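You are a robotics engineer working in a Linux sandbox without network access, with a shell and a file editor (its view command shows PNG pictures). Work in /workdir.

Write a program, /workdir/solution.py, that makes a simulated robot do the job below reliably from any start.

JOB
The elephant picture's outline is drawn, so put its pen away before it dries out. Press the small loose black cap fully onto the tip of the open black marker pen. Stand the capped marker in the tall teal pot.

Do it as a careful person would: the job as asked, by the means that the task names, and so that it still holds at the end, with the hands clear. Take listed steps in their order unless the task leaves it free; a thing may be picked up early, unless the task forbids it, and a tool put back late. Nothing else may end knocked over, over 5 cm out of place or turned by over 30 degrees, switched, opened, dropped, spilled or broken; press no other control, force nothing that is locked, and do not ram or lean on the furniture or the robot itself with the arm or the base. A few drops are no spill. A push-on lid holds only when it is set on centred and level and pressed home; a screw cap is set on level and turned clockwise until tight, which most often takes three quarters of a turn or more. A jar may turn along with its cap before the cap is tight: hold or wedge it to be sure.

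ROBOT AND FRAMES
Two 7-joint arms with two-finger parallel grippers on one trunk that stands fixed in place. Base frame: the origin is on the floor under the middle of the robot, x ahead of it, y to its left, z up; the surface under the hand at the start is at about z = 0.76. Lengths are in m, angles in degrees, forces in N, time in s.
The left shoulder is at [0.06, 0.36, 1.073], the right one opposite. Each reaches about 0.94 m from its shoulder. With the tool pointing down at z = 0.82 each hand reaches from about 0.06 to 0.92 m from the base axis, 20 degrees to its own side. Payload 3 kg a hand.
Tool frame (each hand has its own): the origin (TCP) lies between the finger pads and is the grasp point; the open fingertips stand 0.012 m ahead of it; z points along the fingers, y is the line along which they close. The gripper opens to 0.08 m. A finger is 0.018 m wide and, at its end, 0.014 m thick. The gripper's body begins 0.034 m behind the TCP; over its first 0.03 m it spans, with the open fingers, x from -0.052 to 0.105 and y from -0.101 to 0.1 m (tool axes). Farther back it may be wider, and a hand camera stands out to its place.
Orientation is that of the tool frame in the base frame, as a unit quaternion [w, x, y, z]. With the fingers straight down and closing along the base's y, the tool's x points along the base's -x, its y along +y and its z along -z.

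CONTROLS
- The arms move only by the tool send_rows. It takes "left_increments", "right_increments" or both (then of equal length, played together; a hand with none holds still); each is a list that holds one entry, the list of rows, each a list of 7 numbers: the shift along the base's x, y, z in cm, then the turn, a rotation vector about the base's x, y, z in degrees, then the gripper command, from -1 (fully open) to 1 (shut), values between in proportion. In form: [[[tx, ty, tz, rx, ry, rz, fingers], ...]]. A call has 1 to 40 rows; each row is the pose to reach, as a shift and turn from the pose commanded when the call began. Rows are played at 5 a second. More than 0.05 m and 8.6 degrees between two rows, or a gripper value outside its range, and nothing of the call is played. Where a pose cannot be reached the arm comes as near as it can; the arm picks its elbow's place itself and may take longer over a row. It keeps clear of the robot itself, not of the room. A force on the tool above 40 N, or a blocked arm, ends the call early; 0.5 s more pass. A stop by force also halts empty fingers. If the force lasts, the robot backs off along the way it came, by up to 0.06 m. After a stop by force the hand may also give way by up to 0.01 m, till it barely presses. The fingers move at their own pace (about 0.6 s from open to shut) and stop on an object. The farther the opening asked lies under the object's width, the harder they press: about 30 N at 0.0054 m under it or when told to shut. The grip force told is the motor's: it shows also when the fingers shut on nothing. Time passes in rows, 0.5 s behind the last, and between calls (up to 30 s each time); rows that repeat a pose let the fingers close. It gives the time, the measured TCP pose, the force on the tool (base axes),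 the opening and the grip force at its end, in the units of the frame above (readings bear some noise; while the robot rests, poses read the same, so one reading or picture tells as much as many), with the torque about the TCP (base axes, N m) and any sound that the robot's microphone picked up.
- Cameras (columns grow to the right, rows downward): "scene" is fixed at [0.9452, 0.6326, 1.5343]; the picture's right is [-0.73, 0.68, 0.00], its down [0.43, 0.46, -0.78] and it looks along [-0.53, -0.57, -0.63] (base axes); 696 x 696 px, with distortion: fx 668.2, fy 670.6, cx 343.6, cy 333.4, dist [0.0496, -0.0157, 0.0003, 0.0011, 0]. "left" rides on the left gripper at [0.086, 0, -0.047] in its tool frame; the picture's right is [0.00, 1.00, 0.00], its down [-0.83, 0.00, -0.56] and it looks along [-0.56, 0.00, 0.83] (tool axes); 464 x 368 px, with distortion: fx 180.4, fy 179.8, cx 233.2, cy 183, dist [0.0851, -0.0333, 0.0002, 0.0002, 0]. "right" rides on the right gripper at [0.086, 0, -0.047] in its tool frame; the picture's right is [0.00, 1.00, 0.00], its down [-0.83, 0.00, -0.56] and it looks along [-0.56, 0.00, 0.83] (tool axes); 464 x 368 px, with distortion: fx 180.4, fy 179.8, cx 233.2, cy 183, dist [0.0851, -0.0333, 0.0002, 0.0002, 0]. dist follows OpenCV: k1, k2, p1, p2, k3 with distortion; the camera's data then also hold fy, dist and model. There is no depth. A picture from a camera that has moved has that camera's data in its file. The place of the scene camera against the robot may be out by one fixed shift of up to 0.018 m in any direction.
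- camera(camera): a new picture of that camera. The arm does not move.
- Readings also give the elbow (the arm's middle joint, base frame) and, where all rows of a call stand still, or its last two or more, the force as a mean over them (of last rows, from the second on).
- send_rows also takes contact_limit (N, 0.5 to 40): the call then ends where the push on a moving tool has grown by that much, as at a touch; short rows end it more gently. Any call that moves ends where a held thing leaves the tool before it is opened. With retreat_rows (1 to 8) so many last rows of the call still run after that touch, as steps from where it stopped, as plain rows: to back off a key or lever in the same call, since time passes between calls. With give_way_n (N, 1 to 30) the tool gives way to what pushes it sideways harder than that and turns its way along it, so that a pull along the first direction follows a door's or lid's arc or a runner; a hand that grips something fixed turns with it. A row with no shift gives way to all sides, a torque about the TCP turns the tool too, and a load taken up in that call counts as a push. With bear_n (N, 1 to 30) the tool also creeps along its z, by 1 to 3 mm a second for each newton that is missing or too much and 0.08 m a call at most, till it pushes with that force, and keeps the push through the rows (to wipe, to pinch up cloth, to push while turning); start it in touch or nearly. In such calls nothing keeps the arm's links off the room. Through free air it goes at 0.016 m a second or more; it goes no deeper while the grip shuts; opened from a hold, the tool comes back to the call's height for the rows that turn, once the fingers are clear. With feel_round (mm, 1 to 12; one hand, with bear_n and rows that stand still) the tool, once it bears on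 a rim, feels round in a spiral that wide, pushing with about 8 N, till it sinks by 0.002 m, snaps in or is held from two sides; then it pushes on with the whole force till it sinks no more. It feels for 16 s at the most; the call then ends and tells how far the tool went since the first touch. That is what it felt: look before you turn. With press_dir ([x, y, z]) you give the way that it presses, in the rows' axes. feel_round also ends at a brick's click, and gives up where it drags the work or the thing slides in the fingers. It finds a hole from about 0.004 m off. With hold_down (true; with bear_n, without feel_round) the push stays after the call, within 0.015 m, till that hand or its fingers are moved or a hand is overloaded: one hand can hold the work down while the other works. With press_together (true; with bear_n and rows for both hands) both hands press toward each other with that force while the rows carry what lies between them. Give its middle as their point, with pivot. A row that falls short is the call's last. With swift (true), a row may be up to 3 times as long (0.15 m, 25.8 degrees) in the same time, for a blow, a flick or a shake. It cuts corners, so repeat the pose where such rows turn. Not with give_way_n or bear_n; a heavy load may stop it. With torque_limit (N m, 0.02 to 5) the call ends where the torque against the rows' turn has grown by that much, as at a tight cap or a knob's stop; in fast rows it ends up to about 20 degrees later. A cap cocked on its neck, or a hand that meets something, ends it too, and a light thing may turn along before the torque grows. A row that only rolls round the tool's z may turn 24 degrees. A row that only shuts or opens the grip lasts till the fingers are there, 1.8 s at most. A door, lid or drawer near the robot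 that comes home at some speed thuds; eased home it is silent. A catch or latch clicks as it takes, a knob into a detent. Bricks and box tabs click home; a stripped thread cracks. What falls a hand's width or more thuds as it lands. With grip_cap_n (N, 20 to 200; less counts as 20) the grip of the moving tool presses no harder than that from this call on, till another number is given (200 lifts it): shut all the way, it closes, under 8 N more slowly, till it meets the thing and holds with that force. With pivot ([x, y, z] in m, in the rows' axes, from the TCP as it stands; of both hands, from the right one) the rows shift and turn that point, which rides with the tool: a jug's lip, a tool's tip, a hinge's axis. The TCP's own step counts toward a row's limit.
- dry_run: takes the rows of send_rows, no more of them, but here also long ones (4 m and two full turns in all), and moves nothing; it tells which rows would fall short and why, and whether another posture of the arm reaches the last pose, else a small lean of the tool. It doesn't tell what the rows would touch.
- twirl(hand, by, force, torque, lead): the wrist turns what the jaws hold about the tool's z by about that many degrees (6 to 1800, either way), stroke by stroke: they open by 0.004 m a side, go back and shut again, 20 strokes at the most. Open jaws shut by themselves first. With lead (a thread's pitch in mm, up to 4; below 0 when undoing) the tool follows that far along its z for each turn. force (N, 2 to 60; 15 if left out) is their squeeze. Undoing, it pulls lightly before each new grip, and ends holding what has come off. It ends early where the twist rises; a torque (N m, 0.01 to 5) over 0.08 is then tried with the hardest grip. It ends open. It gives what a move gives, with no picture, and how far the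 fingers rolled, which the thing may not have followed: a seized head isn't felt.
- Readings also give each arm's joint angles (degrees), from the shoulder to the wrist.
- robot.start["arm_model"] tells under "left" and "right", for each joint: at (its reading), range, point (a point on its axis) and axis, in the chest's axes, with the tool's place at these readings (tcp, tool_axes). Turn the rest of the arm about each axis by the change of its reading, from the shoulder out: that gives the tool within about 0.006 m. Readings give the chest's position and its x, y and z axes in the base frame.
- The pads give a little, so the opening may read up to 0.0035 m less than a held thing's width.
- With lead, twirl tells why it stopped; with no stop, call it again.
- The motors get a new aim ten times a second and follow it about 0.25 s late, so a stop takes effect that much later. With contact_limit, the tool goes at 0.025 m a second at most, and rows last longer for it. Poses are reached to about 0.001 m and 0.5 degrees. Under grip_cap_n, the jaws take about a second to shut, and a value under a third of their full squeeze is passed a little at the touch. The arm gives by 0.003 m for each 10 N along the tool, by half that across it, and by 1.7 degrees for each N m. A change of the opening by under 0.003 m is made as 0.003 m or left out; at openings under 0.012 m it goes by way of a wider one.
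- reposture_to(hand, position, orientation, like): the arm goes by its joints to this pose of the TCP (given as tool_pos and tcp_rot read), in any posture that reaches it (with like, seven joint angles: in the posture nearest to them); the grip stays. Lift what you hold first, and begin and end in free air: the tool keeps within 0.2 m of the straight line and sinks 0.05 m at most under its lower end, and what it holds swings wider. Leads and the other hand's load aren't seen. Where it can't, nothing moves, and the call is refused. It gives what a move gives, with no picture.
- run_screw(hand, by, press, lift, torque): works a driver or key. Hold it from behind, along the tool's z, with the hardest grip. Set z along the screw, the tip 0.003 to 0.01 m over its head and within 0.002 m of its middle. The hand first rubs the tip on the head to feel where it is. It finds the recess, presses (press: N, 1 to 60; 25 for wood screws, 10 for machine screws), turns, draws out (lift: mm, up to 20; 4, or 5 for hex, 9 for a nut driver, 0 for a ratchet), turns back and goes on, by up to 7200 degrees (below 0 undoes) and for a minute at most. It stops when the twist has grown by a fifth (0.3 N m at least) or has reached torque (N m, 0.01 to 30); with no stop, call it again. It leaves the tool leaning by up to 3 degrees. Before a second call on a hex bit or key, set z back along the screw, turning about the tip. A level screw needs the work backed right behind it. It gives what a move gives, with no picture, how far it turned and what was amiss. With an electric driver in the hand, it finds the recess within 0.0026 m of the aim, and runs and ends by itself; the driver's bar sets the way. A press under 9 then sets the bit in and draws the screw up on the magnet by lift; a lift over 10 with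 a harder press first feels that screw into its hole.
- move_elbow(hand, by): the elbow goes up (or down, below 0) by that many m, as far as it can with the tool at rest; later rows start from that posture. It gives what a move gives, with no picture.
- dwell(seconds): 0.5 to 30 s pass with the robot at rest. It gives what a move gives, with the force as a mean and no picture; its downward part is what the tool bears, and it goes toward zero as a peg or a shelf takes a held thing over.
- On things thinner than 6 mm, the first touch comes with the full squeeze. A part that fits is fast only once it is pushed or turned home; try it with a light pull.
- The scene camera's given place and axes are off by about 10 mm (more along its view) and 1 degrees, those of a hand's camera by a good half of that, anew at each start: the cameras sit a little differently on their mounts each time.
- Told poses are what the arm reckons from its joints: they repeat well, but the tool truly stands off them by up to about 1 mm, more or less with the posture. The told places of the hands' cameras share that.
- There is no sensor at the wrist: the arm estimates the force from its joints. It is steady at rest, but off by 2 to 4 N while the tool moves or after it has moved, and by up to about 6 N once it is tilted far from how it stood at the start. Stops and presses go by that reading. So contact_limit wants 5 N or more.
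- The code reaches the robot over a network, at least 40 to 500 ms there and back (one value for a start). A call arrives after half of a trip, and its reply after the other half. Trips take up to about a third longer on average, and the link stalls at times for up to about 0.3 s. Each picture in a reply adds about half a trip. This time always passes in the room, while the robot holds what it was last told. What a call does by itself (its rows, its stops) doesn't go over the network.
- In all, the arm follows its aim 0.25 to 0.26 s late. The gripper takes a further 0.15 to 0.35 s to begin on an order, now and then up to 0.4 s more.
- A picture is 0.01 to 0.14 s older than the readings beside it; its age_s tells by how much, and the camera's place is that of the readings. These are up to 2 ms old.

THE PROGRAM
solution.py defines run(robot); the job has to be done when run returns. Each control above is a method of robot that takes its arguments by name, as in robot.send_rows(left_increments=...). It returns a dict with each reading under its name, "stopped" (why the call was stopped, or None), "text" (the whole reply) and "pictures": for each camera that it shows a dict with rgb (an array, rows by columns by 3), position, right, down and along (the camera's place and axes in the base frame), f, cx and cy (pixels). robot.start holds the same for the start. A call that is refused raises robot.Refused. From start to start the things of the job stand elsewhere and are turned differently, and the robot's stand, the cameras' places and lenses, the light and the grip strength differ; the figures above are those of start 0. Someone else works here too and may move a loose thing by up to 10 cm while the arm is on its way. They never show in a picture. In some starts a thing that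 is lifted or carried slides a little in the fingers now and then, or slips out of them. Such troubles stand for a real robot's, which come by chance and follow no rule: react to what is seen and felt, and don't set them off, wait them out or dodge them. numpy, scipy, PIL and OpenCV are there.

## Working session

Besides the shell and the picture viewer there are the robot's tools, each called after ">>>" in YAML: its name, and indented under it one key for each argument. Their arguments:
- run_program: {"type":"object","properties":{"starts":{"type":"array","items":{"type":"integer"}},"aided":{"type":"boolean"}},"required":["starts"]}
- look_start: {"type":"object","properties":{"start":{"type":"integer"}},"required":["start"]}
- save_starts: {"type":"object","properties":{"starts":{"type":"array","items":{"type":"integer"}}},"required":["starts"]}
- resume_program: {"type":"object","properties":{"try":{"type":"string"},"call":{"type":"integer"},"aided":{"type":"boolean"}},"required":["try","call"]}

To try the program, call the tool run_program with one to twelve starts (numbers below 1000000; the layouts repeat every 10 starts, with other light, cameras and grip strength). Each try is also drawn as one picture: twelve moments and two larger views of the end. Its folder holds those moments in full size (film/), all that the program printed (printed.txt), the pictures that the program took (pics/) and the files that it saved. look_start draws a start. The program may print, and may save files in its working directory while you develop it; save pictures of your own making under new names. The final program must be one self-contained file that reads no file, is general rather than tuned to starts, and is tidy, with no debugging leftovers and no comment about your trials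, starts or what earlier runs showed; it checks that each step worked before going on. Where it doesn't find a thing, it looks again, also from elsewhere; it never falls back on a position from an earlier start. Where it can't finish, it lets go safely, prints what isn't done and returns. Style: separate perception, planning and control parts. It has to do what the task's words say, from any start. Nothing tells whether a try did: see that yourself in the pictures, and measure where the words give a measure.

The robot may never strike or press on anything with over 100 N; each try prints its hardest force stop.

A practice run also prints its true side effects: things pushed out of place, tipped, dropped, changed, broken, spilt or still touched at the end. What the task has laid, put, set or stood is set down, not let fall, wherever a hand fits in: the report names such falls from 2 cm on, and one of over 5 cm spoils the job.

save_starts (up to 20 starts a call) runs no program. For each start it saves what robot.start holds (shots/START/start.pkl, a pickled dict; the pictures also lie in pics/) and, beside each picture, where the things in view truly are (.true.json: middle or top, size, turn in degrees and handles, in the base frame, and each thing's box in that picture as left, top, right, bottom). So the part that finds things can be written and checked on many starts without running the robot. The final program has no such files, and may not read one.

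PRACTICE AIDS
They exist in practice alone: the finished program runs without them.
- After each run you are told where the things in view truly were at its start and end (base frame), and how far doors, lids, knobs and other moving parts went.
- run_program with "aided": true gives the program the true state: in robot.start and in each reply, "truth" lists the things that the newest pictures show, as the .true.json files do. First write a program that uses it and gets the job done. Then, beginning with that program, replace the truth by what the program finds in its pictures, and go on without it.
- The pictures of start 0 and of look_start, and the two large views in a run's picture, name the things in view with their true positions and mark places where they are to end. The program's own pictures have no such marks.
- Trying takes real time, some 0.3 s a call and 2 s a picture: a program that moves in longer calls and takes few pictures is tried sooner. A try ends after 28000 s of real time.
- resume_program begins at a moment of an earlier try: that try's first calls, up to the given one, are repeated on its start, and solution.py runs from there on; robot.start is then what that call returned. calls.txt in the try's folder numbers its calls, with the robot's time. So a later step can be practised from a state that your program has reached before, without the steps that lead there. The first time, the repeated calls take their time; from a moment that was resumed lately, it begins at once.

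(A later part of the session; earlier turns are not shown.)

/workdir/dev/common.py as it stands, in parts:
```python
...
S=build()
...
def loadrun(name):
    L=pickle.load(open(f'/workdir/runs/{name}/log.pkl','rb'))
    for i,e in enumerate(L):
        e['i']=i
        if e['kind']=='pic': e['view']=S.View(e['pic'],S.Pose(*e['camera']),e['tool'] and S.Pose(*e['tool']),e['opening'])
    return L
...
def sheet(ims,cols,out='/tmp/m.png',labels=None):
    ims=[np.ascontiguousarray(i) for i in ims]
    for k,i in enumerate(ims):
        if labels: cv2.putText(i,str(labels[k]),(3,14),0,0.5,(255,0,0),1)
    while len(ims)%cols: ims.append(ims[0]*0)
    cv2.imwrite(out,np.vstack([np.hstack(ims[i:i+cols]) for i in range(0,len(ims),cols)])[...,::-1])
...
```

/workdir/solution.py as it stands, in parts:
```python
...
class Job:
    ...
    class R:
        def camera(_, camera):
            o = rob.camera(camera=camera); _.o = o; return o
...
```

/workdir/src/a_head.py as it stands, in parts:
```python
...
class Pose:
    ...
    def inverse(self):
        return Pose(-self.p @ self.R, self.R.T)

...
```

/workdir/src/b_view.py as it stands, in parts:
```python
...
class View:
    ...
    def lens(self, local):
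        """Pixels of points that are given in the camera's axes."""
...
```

View /tmp/m.png

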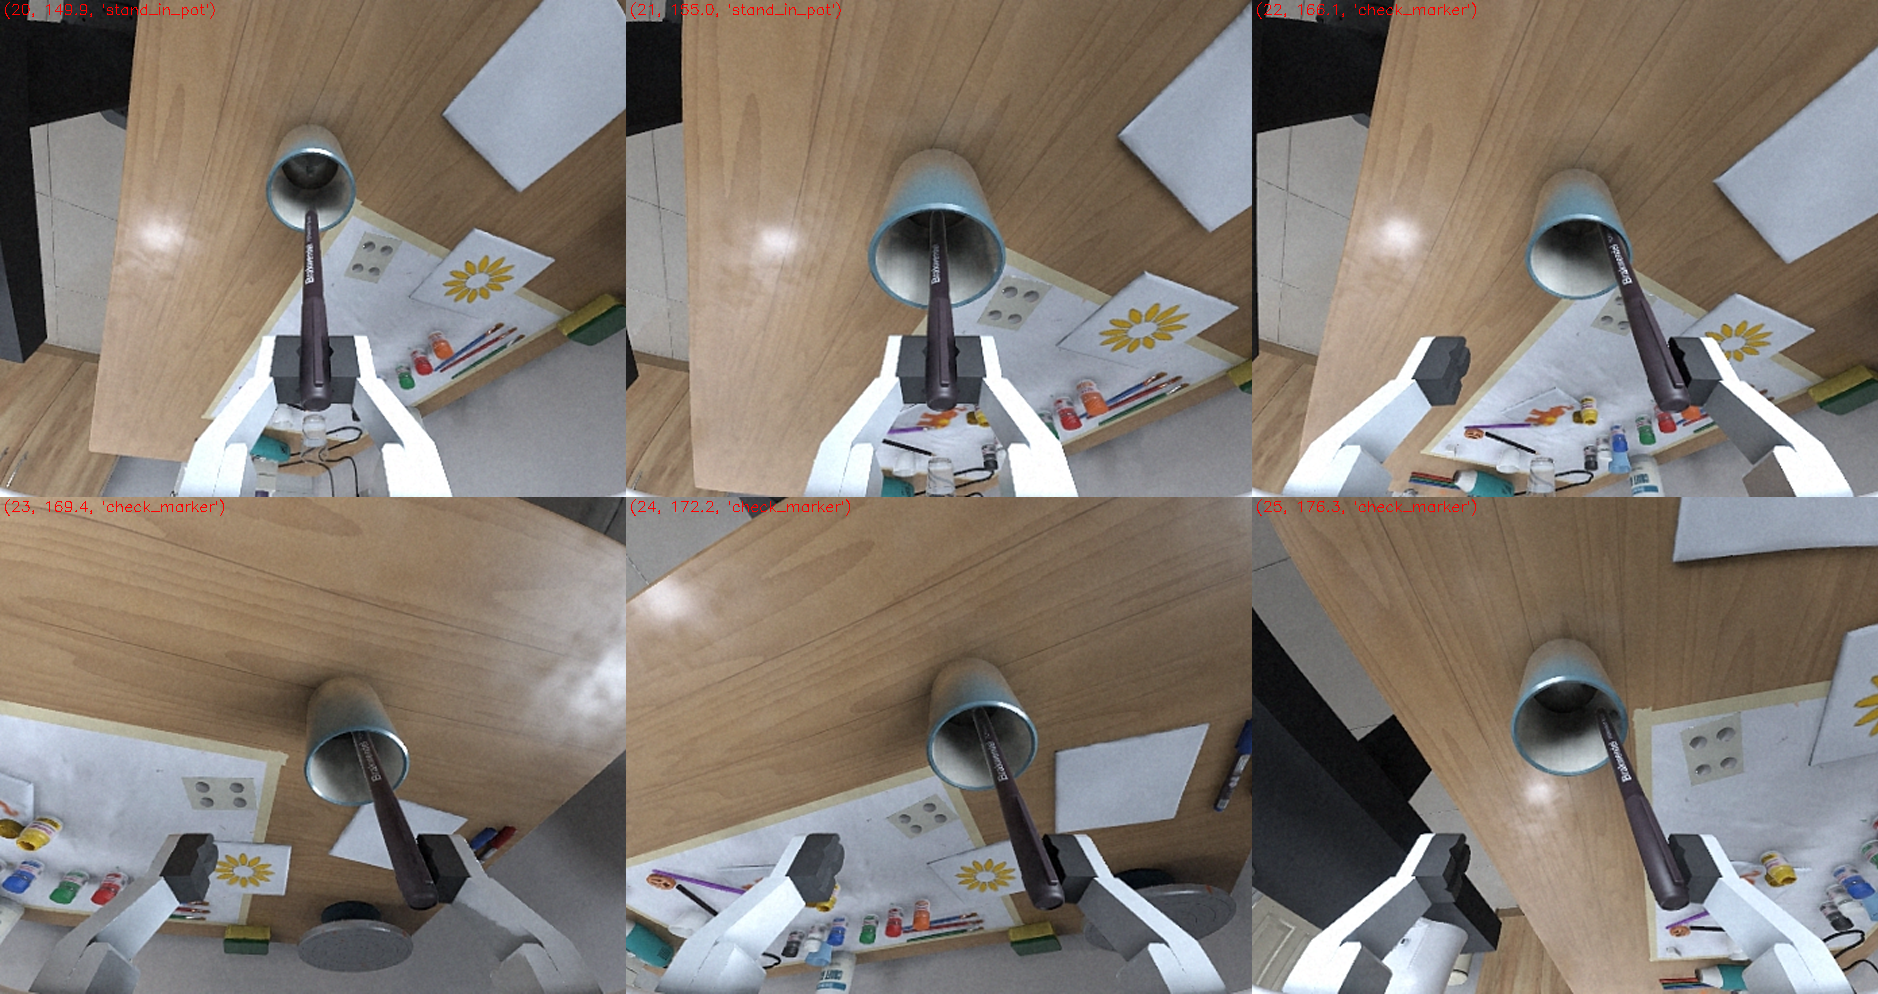

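```bash
cd /workdir; tail -22 runs/020_start125/calls.txt; cd dev; python - <<'E'
from common import *
L=loadrun('020_start125')
E=[e for e in L if e['kind']=='pic']
ims=[];lab=[]
for e in E[-11:]:
    if e['cam']!='left': continue
    c=e['view'].lens(((np.array([0,e['opening']/2*(e['opening']>0.03),0])-(S.Pose(*e['tool']).inverse()*S.Pose(*e['camera'])).p)@(S.Pose(*e['tool']).inverse()*S.Pose(*e['camera'])).R)).astype(int)
    im=e['pic']['rgb'][c[1]-50:c[1]+50,c[0]-50:c[0]+50]
    im=(255*(im/255.)**0.55).astype(np.uint8)
    ims.append(cv2.resize(im,(400,400),interpolation=cv2.INTER_CUBIC)); lab.append((e['i'],round(e['opening']*1000,1)))
sheet(ims[-8:],4,labels=lab[-8:])
E
```

```text
80 144.9 s camera
81 148.0 s send_rows
82 148.3 s camera
83 149.9 s send_rows
84 150.2 s camera
85 155.0 s send_rows
86 155.3 s camera
87 159.2 s send_rows
88 160.9 s send_rows
89 162.9 s send_rows
90 164.3 s send_rows
91 166.1 s send_rows
92 166.4 s camera
93 169.4 s send_rows
94 169.7 s camera
95 172.2 s send_rows
96 172.5 s camera
97 176.3 s send_rows
98 176.7 s camera
99 181.3 s send_rows
100 182.4 s send_rows
101 184.0 s send_rows
```

View /tmp/m.png

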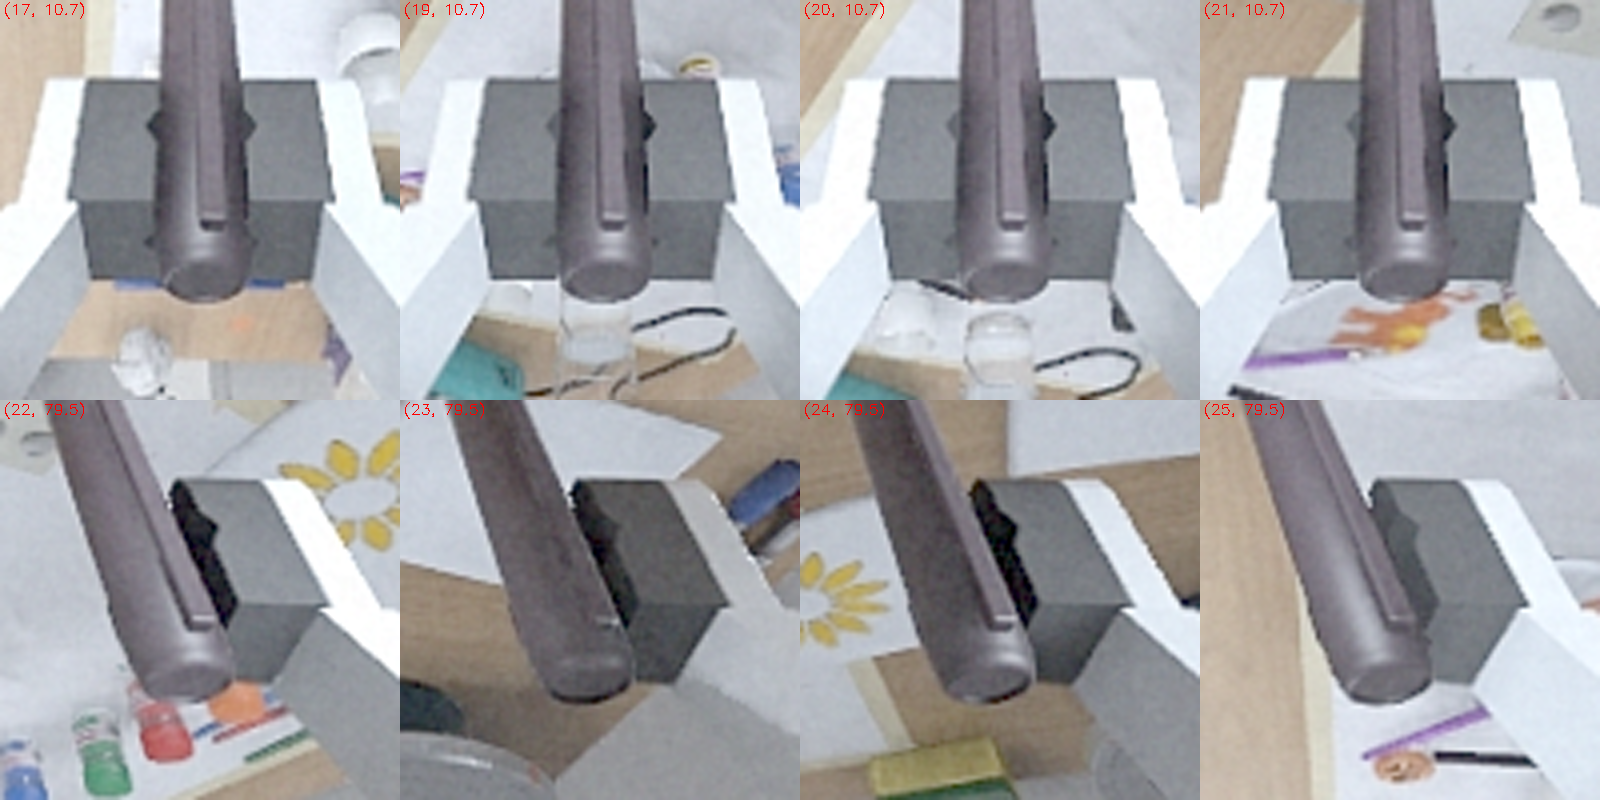

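```bash
cd /workdir; cat > dev/x1.py <<'E'
import numpy as np
from scipy.spatial.transform import Rotation as R
def run(robot):
    r=robot.start; print(r['text'][:1500])
    def st(tag):
        o=robot.camera(camera='left'); print(tag,[(t['name'],t['centre'],t['tilt']) for t in o['truth'] if t['name'] in('marker pen','brush pot')])
    def go(d,f=0.0,n=3,rot=(0,0,0),**k):
        rows=[[*(np.array(d)*100*(i+1)/n).tolist(),*(np.array(rot)*(i+1)/n).tolist(),f] for i in range(n)]
        o=robot.send_rows(left_increments=[rows],**k); print('  ',o['left_tool_pos'],o['left_opening'],o['left_ft_force'],o['stopped']); return o
    st('start')
    go([0,0,-0.004]); st('down4')
    go([0,0,-0.004]); st('down8')
    go([0,0,0.02]); st('up')
    go([0,0,0.02]); st('up')
E
cp dev/x1.py solution.py
```

```text
(no output)
```

>>> resume_program:
  try: "020_start125"
  call: 89
  aided: true

```text
start 125: the program ran to its end; ended at 171 s after 9 calls; force stops 0; side effects: black marker/cap is still touched; picture: runs/021_start125/film.png
truly, at the start (base frame, m): marker pen middle [0.743, -0.08, 0.765], turned 75.0 degrees; brush pot middle [0.495, 0.188, 0.81], turned 116.0 degrees; blank board middle [0.68, 0.36, 0.762], turned -97.0 degrees; stick-on mirror middle [0.632, 0.118, 0.762], turned -90.0 degrees; stick-on mirror middle [0.659, 0.124, 0.762], turned -90.0 degrees; backing card middle [0.65, 0.1, 0.76], turned -78.0 degrees; stick-on mirror middle [0.641, 0.075, 0.762], turned -90.0 degrees; stick-on mirror middle [0.668, 0.081, 0.762], turned -90.0 degrees; marker cap middle [0.642, 0.484, 0.766], turned 85.0 degrees; blue marker pen middle [0.695, 0.48, 0.766], turned 85.0 degrees; marker cap middle [0.632, 0.51, 0.766], turned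 92.0 degrees; red marker pen middle [0.685, 0.512, 0.766], turned 92.0 degrees; flower picture middle [0.825, 0.145, 0.762], turned -84.0 degrees; marker cap middle [0.57, -0.039, 0.781], turned -90.0 degrees; flat paintbrush middle [0.668, -0.304, 0.767], turned 45.0 degrees
truly, at the end (base frame, m): marker pen middle [0.517, 0.178, 0.862], turned 104.0 degrees; brush pot middle [0.495, 0.188, 0.81], turned 116.0 degrees; marker cap middle [0.522, 0.169, 0.914], turned -36.0 degrees; stick-on mirror middle [0.632, 0.118, 0.762], turned -90.0 degrees; stick-on mirror middle [0.659, 0.124, 0.762], turned -90.0 degrees; backing card middle [0.65, 0.1, 0.76], turned -78.0 degrees; stick-on mirror middle [0.641, 0.075, 0.762], turned -90.0 degrees; stick-on mirror middle [0.668, 0.081, 0.762], turned -90.0 degrees; tape roll middle [0.63, -0.387, 0.763], turned 96.0 degrees; eraser middle [0.62, -0.5, 0.766], turned -65.0 degrees; blank board middle [0.68, 0.36, 0.762], turned -97.0 degrees; flat paintbrush middle [0.668, -0.304, 0.767], turned 45.0 degrees; pencil middle [0.734, -0.392, 0.763], turned -14.0 degrees; mixing cup middle [0.75, -0.445, 0.776], turned -90.0 degrees; flower picture middle [0.825, 0.145, 0.762], turned -84.0 degrees; marker cap middle [0.642, 0.484, 0.766], turned 85.0 degrees
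t: 162.9
left_tool_pos: [0.5106, 0.1595, 0.8924]
left_tcp_rot: [-0.088, 0.506, 0.855, 0.069]
left_ft_force: [-2.5, -0.7, 3.6]
left_mean force: [-1.86, -1.07, 3.93]
left_wrist_torque: [-0.19, 0.03, -0.1]
left_opening: 0.0394
left_grasp_force: 0.1
left_joint angles: [17.2, 11.5, 8.9, 131.3, -14.1, 47.7, -24.6]
left_elbow: [0.1931, 0.305, 1.3661]
right_tool_pos: [0.5215, -0.4237, 1.0166]
right_tcp_rot: [0.003, 0.002, 1.0, 0.0]
right_ft_force: [-0.5, -0.1, -0.6]
right_mean force: [-0.57, -0.17, -0.7]
right_wrist_torque: [0.19, -0.17, -0.02]
right_opening: 0.0406
right_grasp_force: 0.0
right_joint angles: [-10.7, -10.2, 2.8, 138.9, 0.7, 51.0, -8.1]
right_elbow: [0.0849, -0.361, 1.399]
left joints allow a turn about the tool's z of: [190.0, -150.0]
chest position: [-0.0001, 0.0001, 1.0731]
chest axes: [[1.0, 0.0, 0.0001], [0.0, 1.0, 0.0], [-0.0001, 0.0, 1.0]]
start [('marker pen', [0.515, 0.177, 0.831], 13), ('brush pot', [0.495, 0.188, 0.81], 0)]
   [0.511, 0.1593, 0.8919] 0.0394 [-2.6, -0.2, 10.0] None
down4 [('marker pen', [0.515, 0.177, 0.83], 13), ('brush pot', [0.495, 0.188, 0.81], 0)]
   [0.5121, 0.1589, 0.8918] 0.0394 [-2.9, 0.3, 18.7] None
down8 [('marker pen', [0.516, 0.177, 0.83], 14), ('brush pot', [0.496, 0.187, 0.81], 1)]
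   [0.5114, 0.1594, 0.9039] 0.0397 [0.2, -0.1, -2.4] None
up [('marker pen', [0.517, 0.178, 0.842], 12), ('brush pot', [0.495, 0.188, 0.81], 0)]
   [0.5108, 0.1595, 0.9238] 0.0397 [-1.0, -2.6, -3.0] None
up [('marker pen', [0.517, 0.178, 0.862], 12), ('brush pot', [0.495, 0.188, 0.81], 0)]
```

```bash
cd /workdir; cat > dev/x0.py <<'E'
import numpy as np
from scipy.spatial.transform import Rotation as R
class X:
    def __init__(s,robot): s.r=robot; s.o=robot.start
    def tool(s):
        w,x,y,z=s.o['left_tcp_rot']; return np.array(s.o['left_tool_pos']),R.from_quat([x,y,z,w]).as_matrix()
    def st(s,tag):
        o=s.r.camera(camera='left'); p,M=s.tool()
        print(tag,[(t['name'][:10],t['centre'],t['tilt'],(((np.array(t['centre'])-p)@M)*1000).round().tolist()) for t in o['truth'] if t['name'] in('marker pen','brush pot') or t['name']=='marker cap' and t['centre'][2]>0.8])
    def go(s,d,f=0.0,n=3,rot=(0,0,0),**k):
        rows=[[*(np.array(d)*100*(i+1)/n).tolist(),*(np.array(rot)*(i+1)/n).tolist(),f] for i in range(n)]
        s.o=o=s.r.send_rows(left_increments=[rows],**k); print('  ',o['left_tool_pos'],o['left_opening'],o['left_ft_force'],o['left_wrist_torque'],(o['stopped'] or '')[:60]); return o
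E
cat dev/x0.py - > solution.py <<'E'
def run(robot):
    x=X(robot); x.st('start')
    x.go([0,0,0],1.0); x.st('shut')
    x.go([0,0,0],0.0); x.st('open')
    x.go([0,0,0],1.0); x.go([0,0,0],0.0); x.st('open')
    for i in range(5):
        o=x.go([0,0,-0.004*(i+1)])
        if o['stopped']: break
        x.st('down')
    x.go([0,0,0.02]); x.st('up')
E
```

```text
(no output)
```

>>> resume_program:
  try: "020_start125"
  call: 89
  aided: true

```text
start 125: the program ran to its end; ended at 180 s after 15 calls; force stops 1, the hardest at 46 N; side effects: black marker/cap is still touched; picture: runs/022_start125/film.png
truly, at the start (base frame, m): marker pen middle [0.743, -0.08, 0.765], turned 75.0 degrees; brush pot middle [0.495, 0.188, 0.81], turned 116.0 degrees; blank board middle [0.68, 0.36, 0.762], turned -97.0 degrees; stick-on mirror middle [0.632, 0.118, 0.762], turned -90.0 degrees; stick-on mirror middle [0.659, 0.124, 0.762], turned -90.0 degrees; backing card middle [0.65, 0.1, 0.76], turned -78.0 degrees; stick-on mirror middle [0.641, 0.075, 0.762], turned -90.0 degrees; stick-on mirror middle [0.668, 0.081, 0.762], turned -90.0 degrees; marker cap middle [0.642, 0.484, 0.766], turned 85.0 degrees; blue marker pen middle [0.695, 0.48, 0.766], turned 85.0 degrees; marker cap middle [0.632, 0.51, 0.766], turned 92.0 degrees; red marker pen middle [0.685, 0.512, 0.766], turned 92.0 degrees; flower picture middle [0.825, 0.145, 0.762], turned -84.0 degrees; marker cap middle [0.57, -0.039, 0.781], turned -90.0 degrees; flat paintbrush middle [0.668, -0.304, 0.767], turned 45.0 degrees
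truly, at the end (base frame, m): marker pen middle [0.523, 0.178, 0.849], turned 104.0 degrees; brush pot middle [0.497, 0.187, 0.811], turned 117.0 degrees; marker cap middle [0.527, 0.168, 0.901], turned -36.0 degrees; stick-on mirror middle [0.632, 0.118, 0.762], turned -90.0 degrees; stick-on mirror middle [0.659, 0.124, 0.762], turned -90.0 degrees; backing card middle [0.65, 0.1, 0.76], turned -78.0 degrees; stick-on mirror middle [0.641, 0.075, 0.762], turned -90.0 degrees; stick-on mirror middle [0.668, 0.081, 0.762], turned -90.0 degrees; tape roll middle [0.63, -0.387, 0.763], turned 96.0 degrees; eraser middle [0.62, -0.5, 0.766], turned -65.0 degrees; blank board middle [0.68, 0.36, 0.762], turned -97.0 degrees; flat paintbrush middle [0.668, -0.304, 0.767], turned 45.0 degrees; pencil middle [0.734, -0.392, 0.763], turned -14.0 degrees; mixing cup middle [0.75, -0.445, 0.776], turned -90.0 degrees; flower picture middle [0.825, 0.145, 0.762], turned -84.0 degrees; marker cap middle [0.642, 0.484, 0.766], turned 85.0 degrees
start [('marker pen', [0.515, 0.177, 0.831], 13, [-1.0, 10.0, 63.0]), ('brush pot', [0.495, 0.188, 0.81], 0, [14.0, -2.0, 88.0]), ('marker cap', [0.521, 0.169, 0.882], 13, [1.0, 13.0, 11.0])]
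   [0.5113, 0.1601, 0.893] 0.0107 [-0.4, -0.4, 3.6] [-0.12, 0.12, -0.05] 
shut [('marker pen', [0.505, 0.173, 0.831], 13, [1.0, -1.0, 64.0]), ('brush pot', [0.495, 0.188, 0.81], 0, [14.0, -4.0, 88.0]), ('marker cap', [0.51, 0.163, 0.882], 12, [1.0, -0.0, 11.0])]
   [0.5109, 0.1601, 0.8926] 0.0394 [-1.9, -1.3, 2.1] [-0.1, 0.14, -0.03] 
open [('marker pen', [0.515, 0.178, 0.831], 13, [-0.0, 10.0, 63.0]), ('brush pot', [0.495, 0.188, 0.81], 0, [13.0, -3.0, 88.0]), ('marker cap', [0.522, 0.169, 0.882], 13, [0.0, 14.0, 11.0])]
   [0.5115, 0.1597, 0.893] 0.0107 [0.6, -0.1, 2.6] [-0.21, 0.25, -0.07] 
   [0.511, 0.1597, 0.8927] 0.0394 [-0.5, -0.3, 1.8] [-0.22, 0.24, -0.05] 
open [('marker pen', [0.515, 0.177, 0.831], 13, [-1.0, 10.0, 63.0]), ('brush pot', [0.495, 0.188, 0.81], 0, [14.0, -3.0, 88.0]), ('marker cap', [0.522, 0.169, 0.882], 13, [0.0, 14.0, 11.0])]
   [0.5113, 0.1593, 0.8921] 0.0394 [-0.5, 0.1, 8.5] [-0.04, 0.21, -0.06] 
down [('marker pen', [0.515, 0.177, 0.83], 13, [-0.0, 10.0, 64.0]), ('brush pot', [0.495, 0.188, 0.81], 0, [14.0, -3.0, 87.0]), ('marker cap', [0.522, 0.168, 0.882], 13, [0.0, 13.0, 11.0])]
   [0.5133, 0.1585, 0.8916] 0.0397 [-0.6, 0.3, 25.3] [0.25, 0.01, -0.07] 
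down [('marker pen', [0.516, 0.177, 0.83], 14, [1.0, 8.0, 64.0]), ('brush pot', [0.496, 0.187, 0.811], 1, [15.0, -5.0, 86.0]), ('marker cap', [0.524, 0.168, 0.882], 13, [1.0, 13.0, 11.0])]
   [0.5161, 0.1576, 0.8926] 0.0394 [-2.4, 0.5, 2.6] [-0.21, -0.06, -0.11] stopped in row 3 (left hand): the force on the tool passed i
   [0.516, 0.1579, 0.9106] 0.0394 [-2.4, 2.3, 0.4] [-0.55, -0.13, 0.05] 
up [('marker pen', [0.523, 0.178, 0.849], 13, [0.0, 12.0, 64.0]), ('brush pot', [0.497, 0.186, 0.811], 2, [11.0, -9.0, 104.0]), ('marker cap', [0.527, 0.168, 0.901], 13, [1.0, 14.0, 11.0])]
```

```bash
cd /workdir; grep -n "< pick\|> meet" runs/020_start125/dev.txt | cut -c1-200; sed -n 54,79p runs/020_start125/calls.txt | tr '\n' ';'; cat dev/x0.py - > solution.py <<'E'
def run(robot):
    x=X(robot); x.st('start'); print(x.o['left_opening'],x.o['right_tool_pos'],x.o['right_ft_force'])
    x.go([0,0,0],0.4); x.st('open'); print(x.o['right_tool_pos'],x.o['right_ft_force'],x.o['right_opening'])
    x.go([0,0,0],0.0); x.st('open'); print(x.o['right_tool_pos'],x.o['right_ft_force'],x.o['right_opening'])
    x.go([0,0,0],-0.5); x.st('open'); print(x.o['right_tool_pos'],x.o['right_ft_force'],x.o['right_opening'])
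E
```

```text
15:[34.1] < pick [('pen [-4.3 -0.   8.8] ax [57.3 -0.  -0. ]', 0.0096)]
24:[67.2] < pick [('pen [22.1 -0.   8.6] ax [57.3  0.  -0.1]', 0.0096)]
32:[99.3] < pick [('cap [-0.3  0.   8.5] ax [-0.2 -0.  57.3]', 0.0104), ('pen [22.1 -0.   8.6] ax [57.3  0.  -0.1]', 0.0096)]
33:[99.3] > meet
54 95.9 s send_rows;55 97.7 s send_rows;56 99.3 s send_rows;57 100.5 s send_rows;58 102.7 s send_rows;59 105.4 s send_rows;60 107.3 s send_rows;61 108.9 s send_rows;62 109.2 s camera;63 109.7 s camera;64 111.5 s send_rows;65 112.9 s send_rows;66 116.1 s send_rows;67 124.9 s send_rows;68 126.1 s send_rows;69 127.3 s send_rows;70 128.5 s send_rows;71 129.8 s send_rows;72 131.2 s send_rows;73 133.0 s send_rows;74 134.4 s send_rows;75 136.1 s send_rows;76 138.8 s send_rows;77 140.4 s send_rows;78 141.8 s send_rows;79 144.6 s send_rows;
```

```bash
cd /workdir && cat solution.py && cat mk.sh && wc -l src/*.py && ls runs | tail -20
```

```text
import numpy as np
from scipy.spatial.transform import Rotation as R
class X:
    def __init__(s,robot): s.r=robot; s.o=robot.start
    def tool(s):
        w,x,y,z=s.o['left_tcp_rot']; return np.array(s.o['left_tool_pos']),R.from_quat([x,y,z,w]).as_matrix()
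    def st(s,tag):
        o=s.r.camera(camera='left'); p,M=s.tool()
        print(tag,[(t['name'][:10],t['centre'],t['tilt'],(((np.array(t['centre'])-p)@M)*1000).round().tolist()) for t in o['truth'] if t['name'] in('marker pen','brush pot') or t['name']=='marker cap' and t['centre'][2]>0.8])
    def go(s,d,f=0.0,n=3,rot=(0,0,0),**k):
        rows=[[*(np.array(d)*100*(i+1)/n).tolist(),*(np.array(rot)*(i+1)/n).tolist(),f] for i in range(n)]
        s.o=o=s.r.send_rows(left_increments=[rows],**k); print('  ',o['left_tool_pos'],o['left_opening'],o['left_ft_force'],o['left_wrist_torque'],(o['stopped'] or '')[:60]); return o
def run(robot):
    x=X(robot); x.st('start'); print(x.o['left_opening'],x.o['right_tool_pos'],x.o['right_ft_force'])
    x.go([0,0,0],0.4); x.st('open'); print(x.o['right_tool_pos'],x.o['right_ft_force'],x.o['right_opening'])
    x.go([0,0,0],0.0); x.st('open'); print(x.o['right_tool_pos'],x.o['right_ft_force'],x.o['right_opening'])
    x.go([0,0,0],-0.5); x.st('open'); print(x.o['right_tool_pos'],x.o['right_ft_force'],x.o['right_opening'])
#!/bin/sh
# ./mk.sh [extra files]: join the parts into solution.py
cd /workdir; cat src/[a-y]_*.py "$@" > solution.py; python3 -m py_compile solution.py && wc -l solution.py
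  166 src/a_head.py
  150 src/b_view.py
  458 src/c_rod.py
  336 src/d_plan.py
  129 src/e_ctrl.py
  523 src/f_job.py
   73 src/z_dev.py
   53 src/z_fault.py
   22 src/z_mouth.py
 1910 total
018_start911006
018_start912000
018_start912003
018_start912007
019_start911006
019_start912000
019_start912003
019_start912007
020_start120
020_start121
020_start122
020_start123
020_start124
020_start125
020_start126
020_start127
020_start128
020_start129
021_start125
022_start125
```

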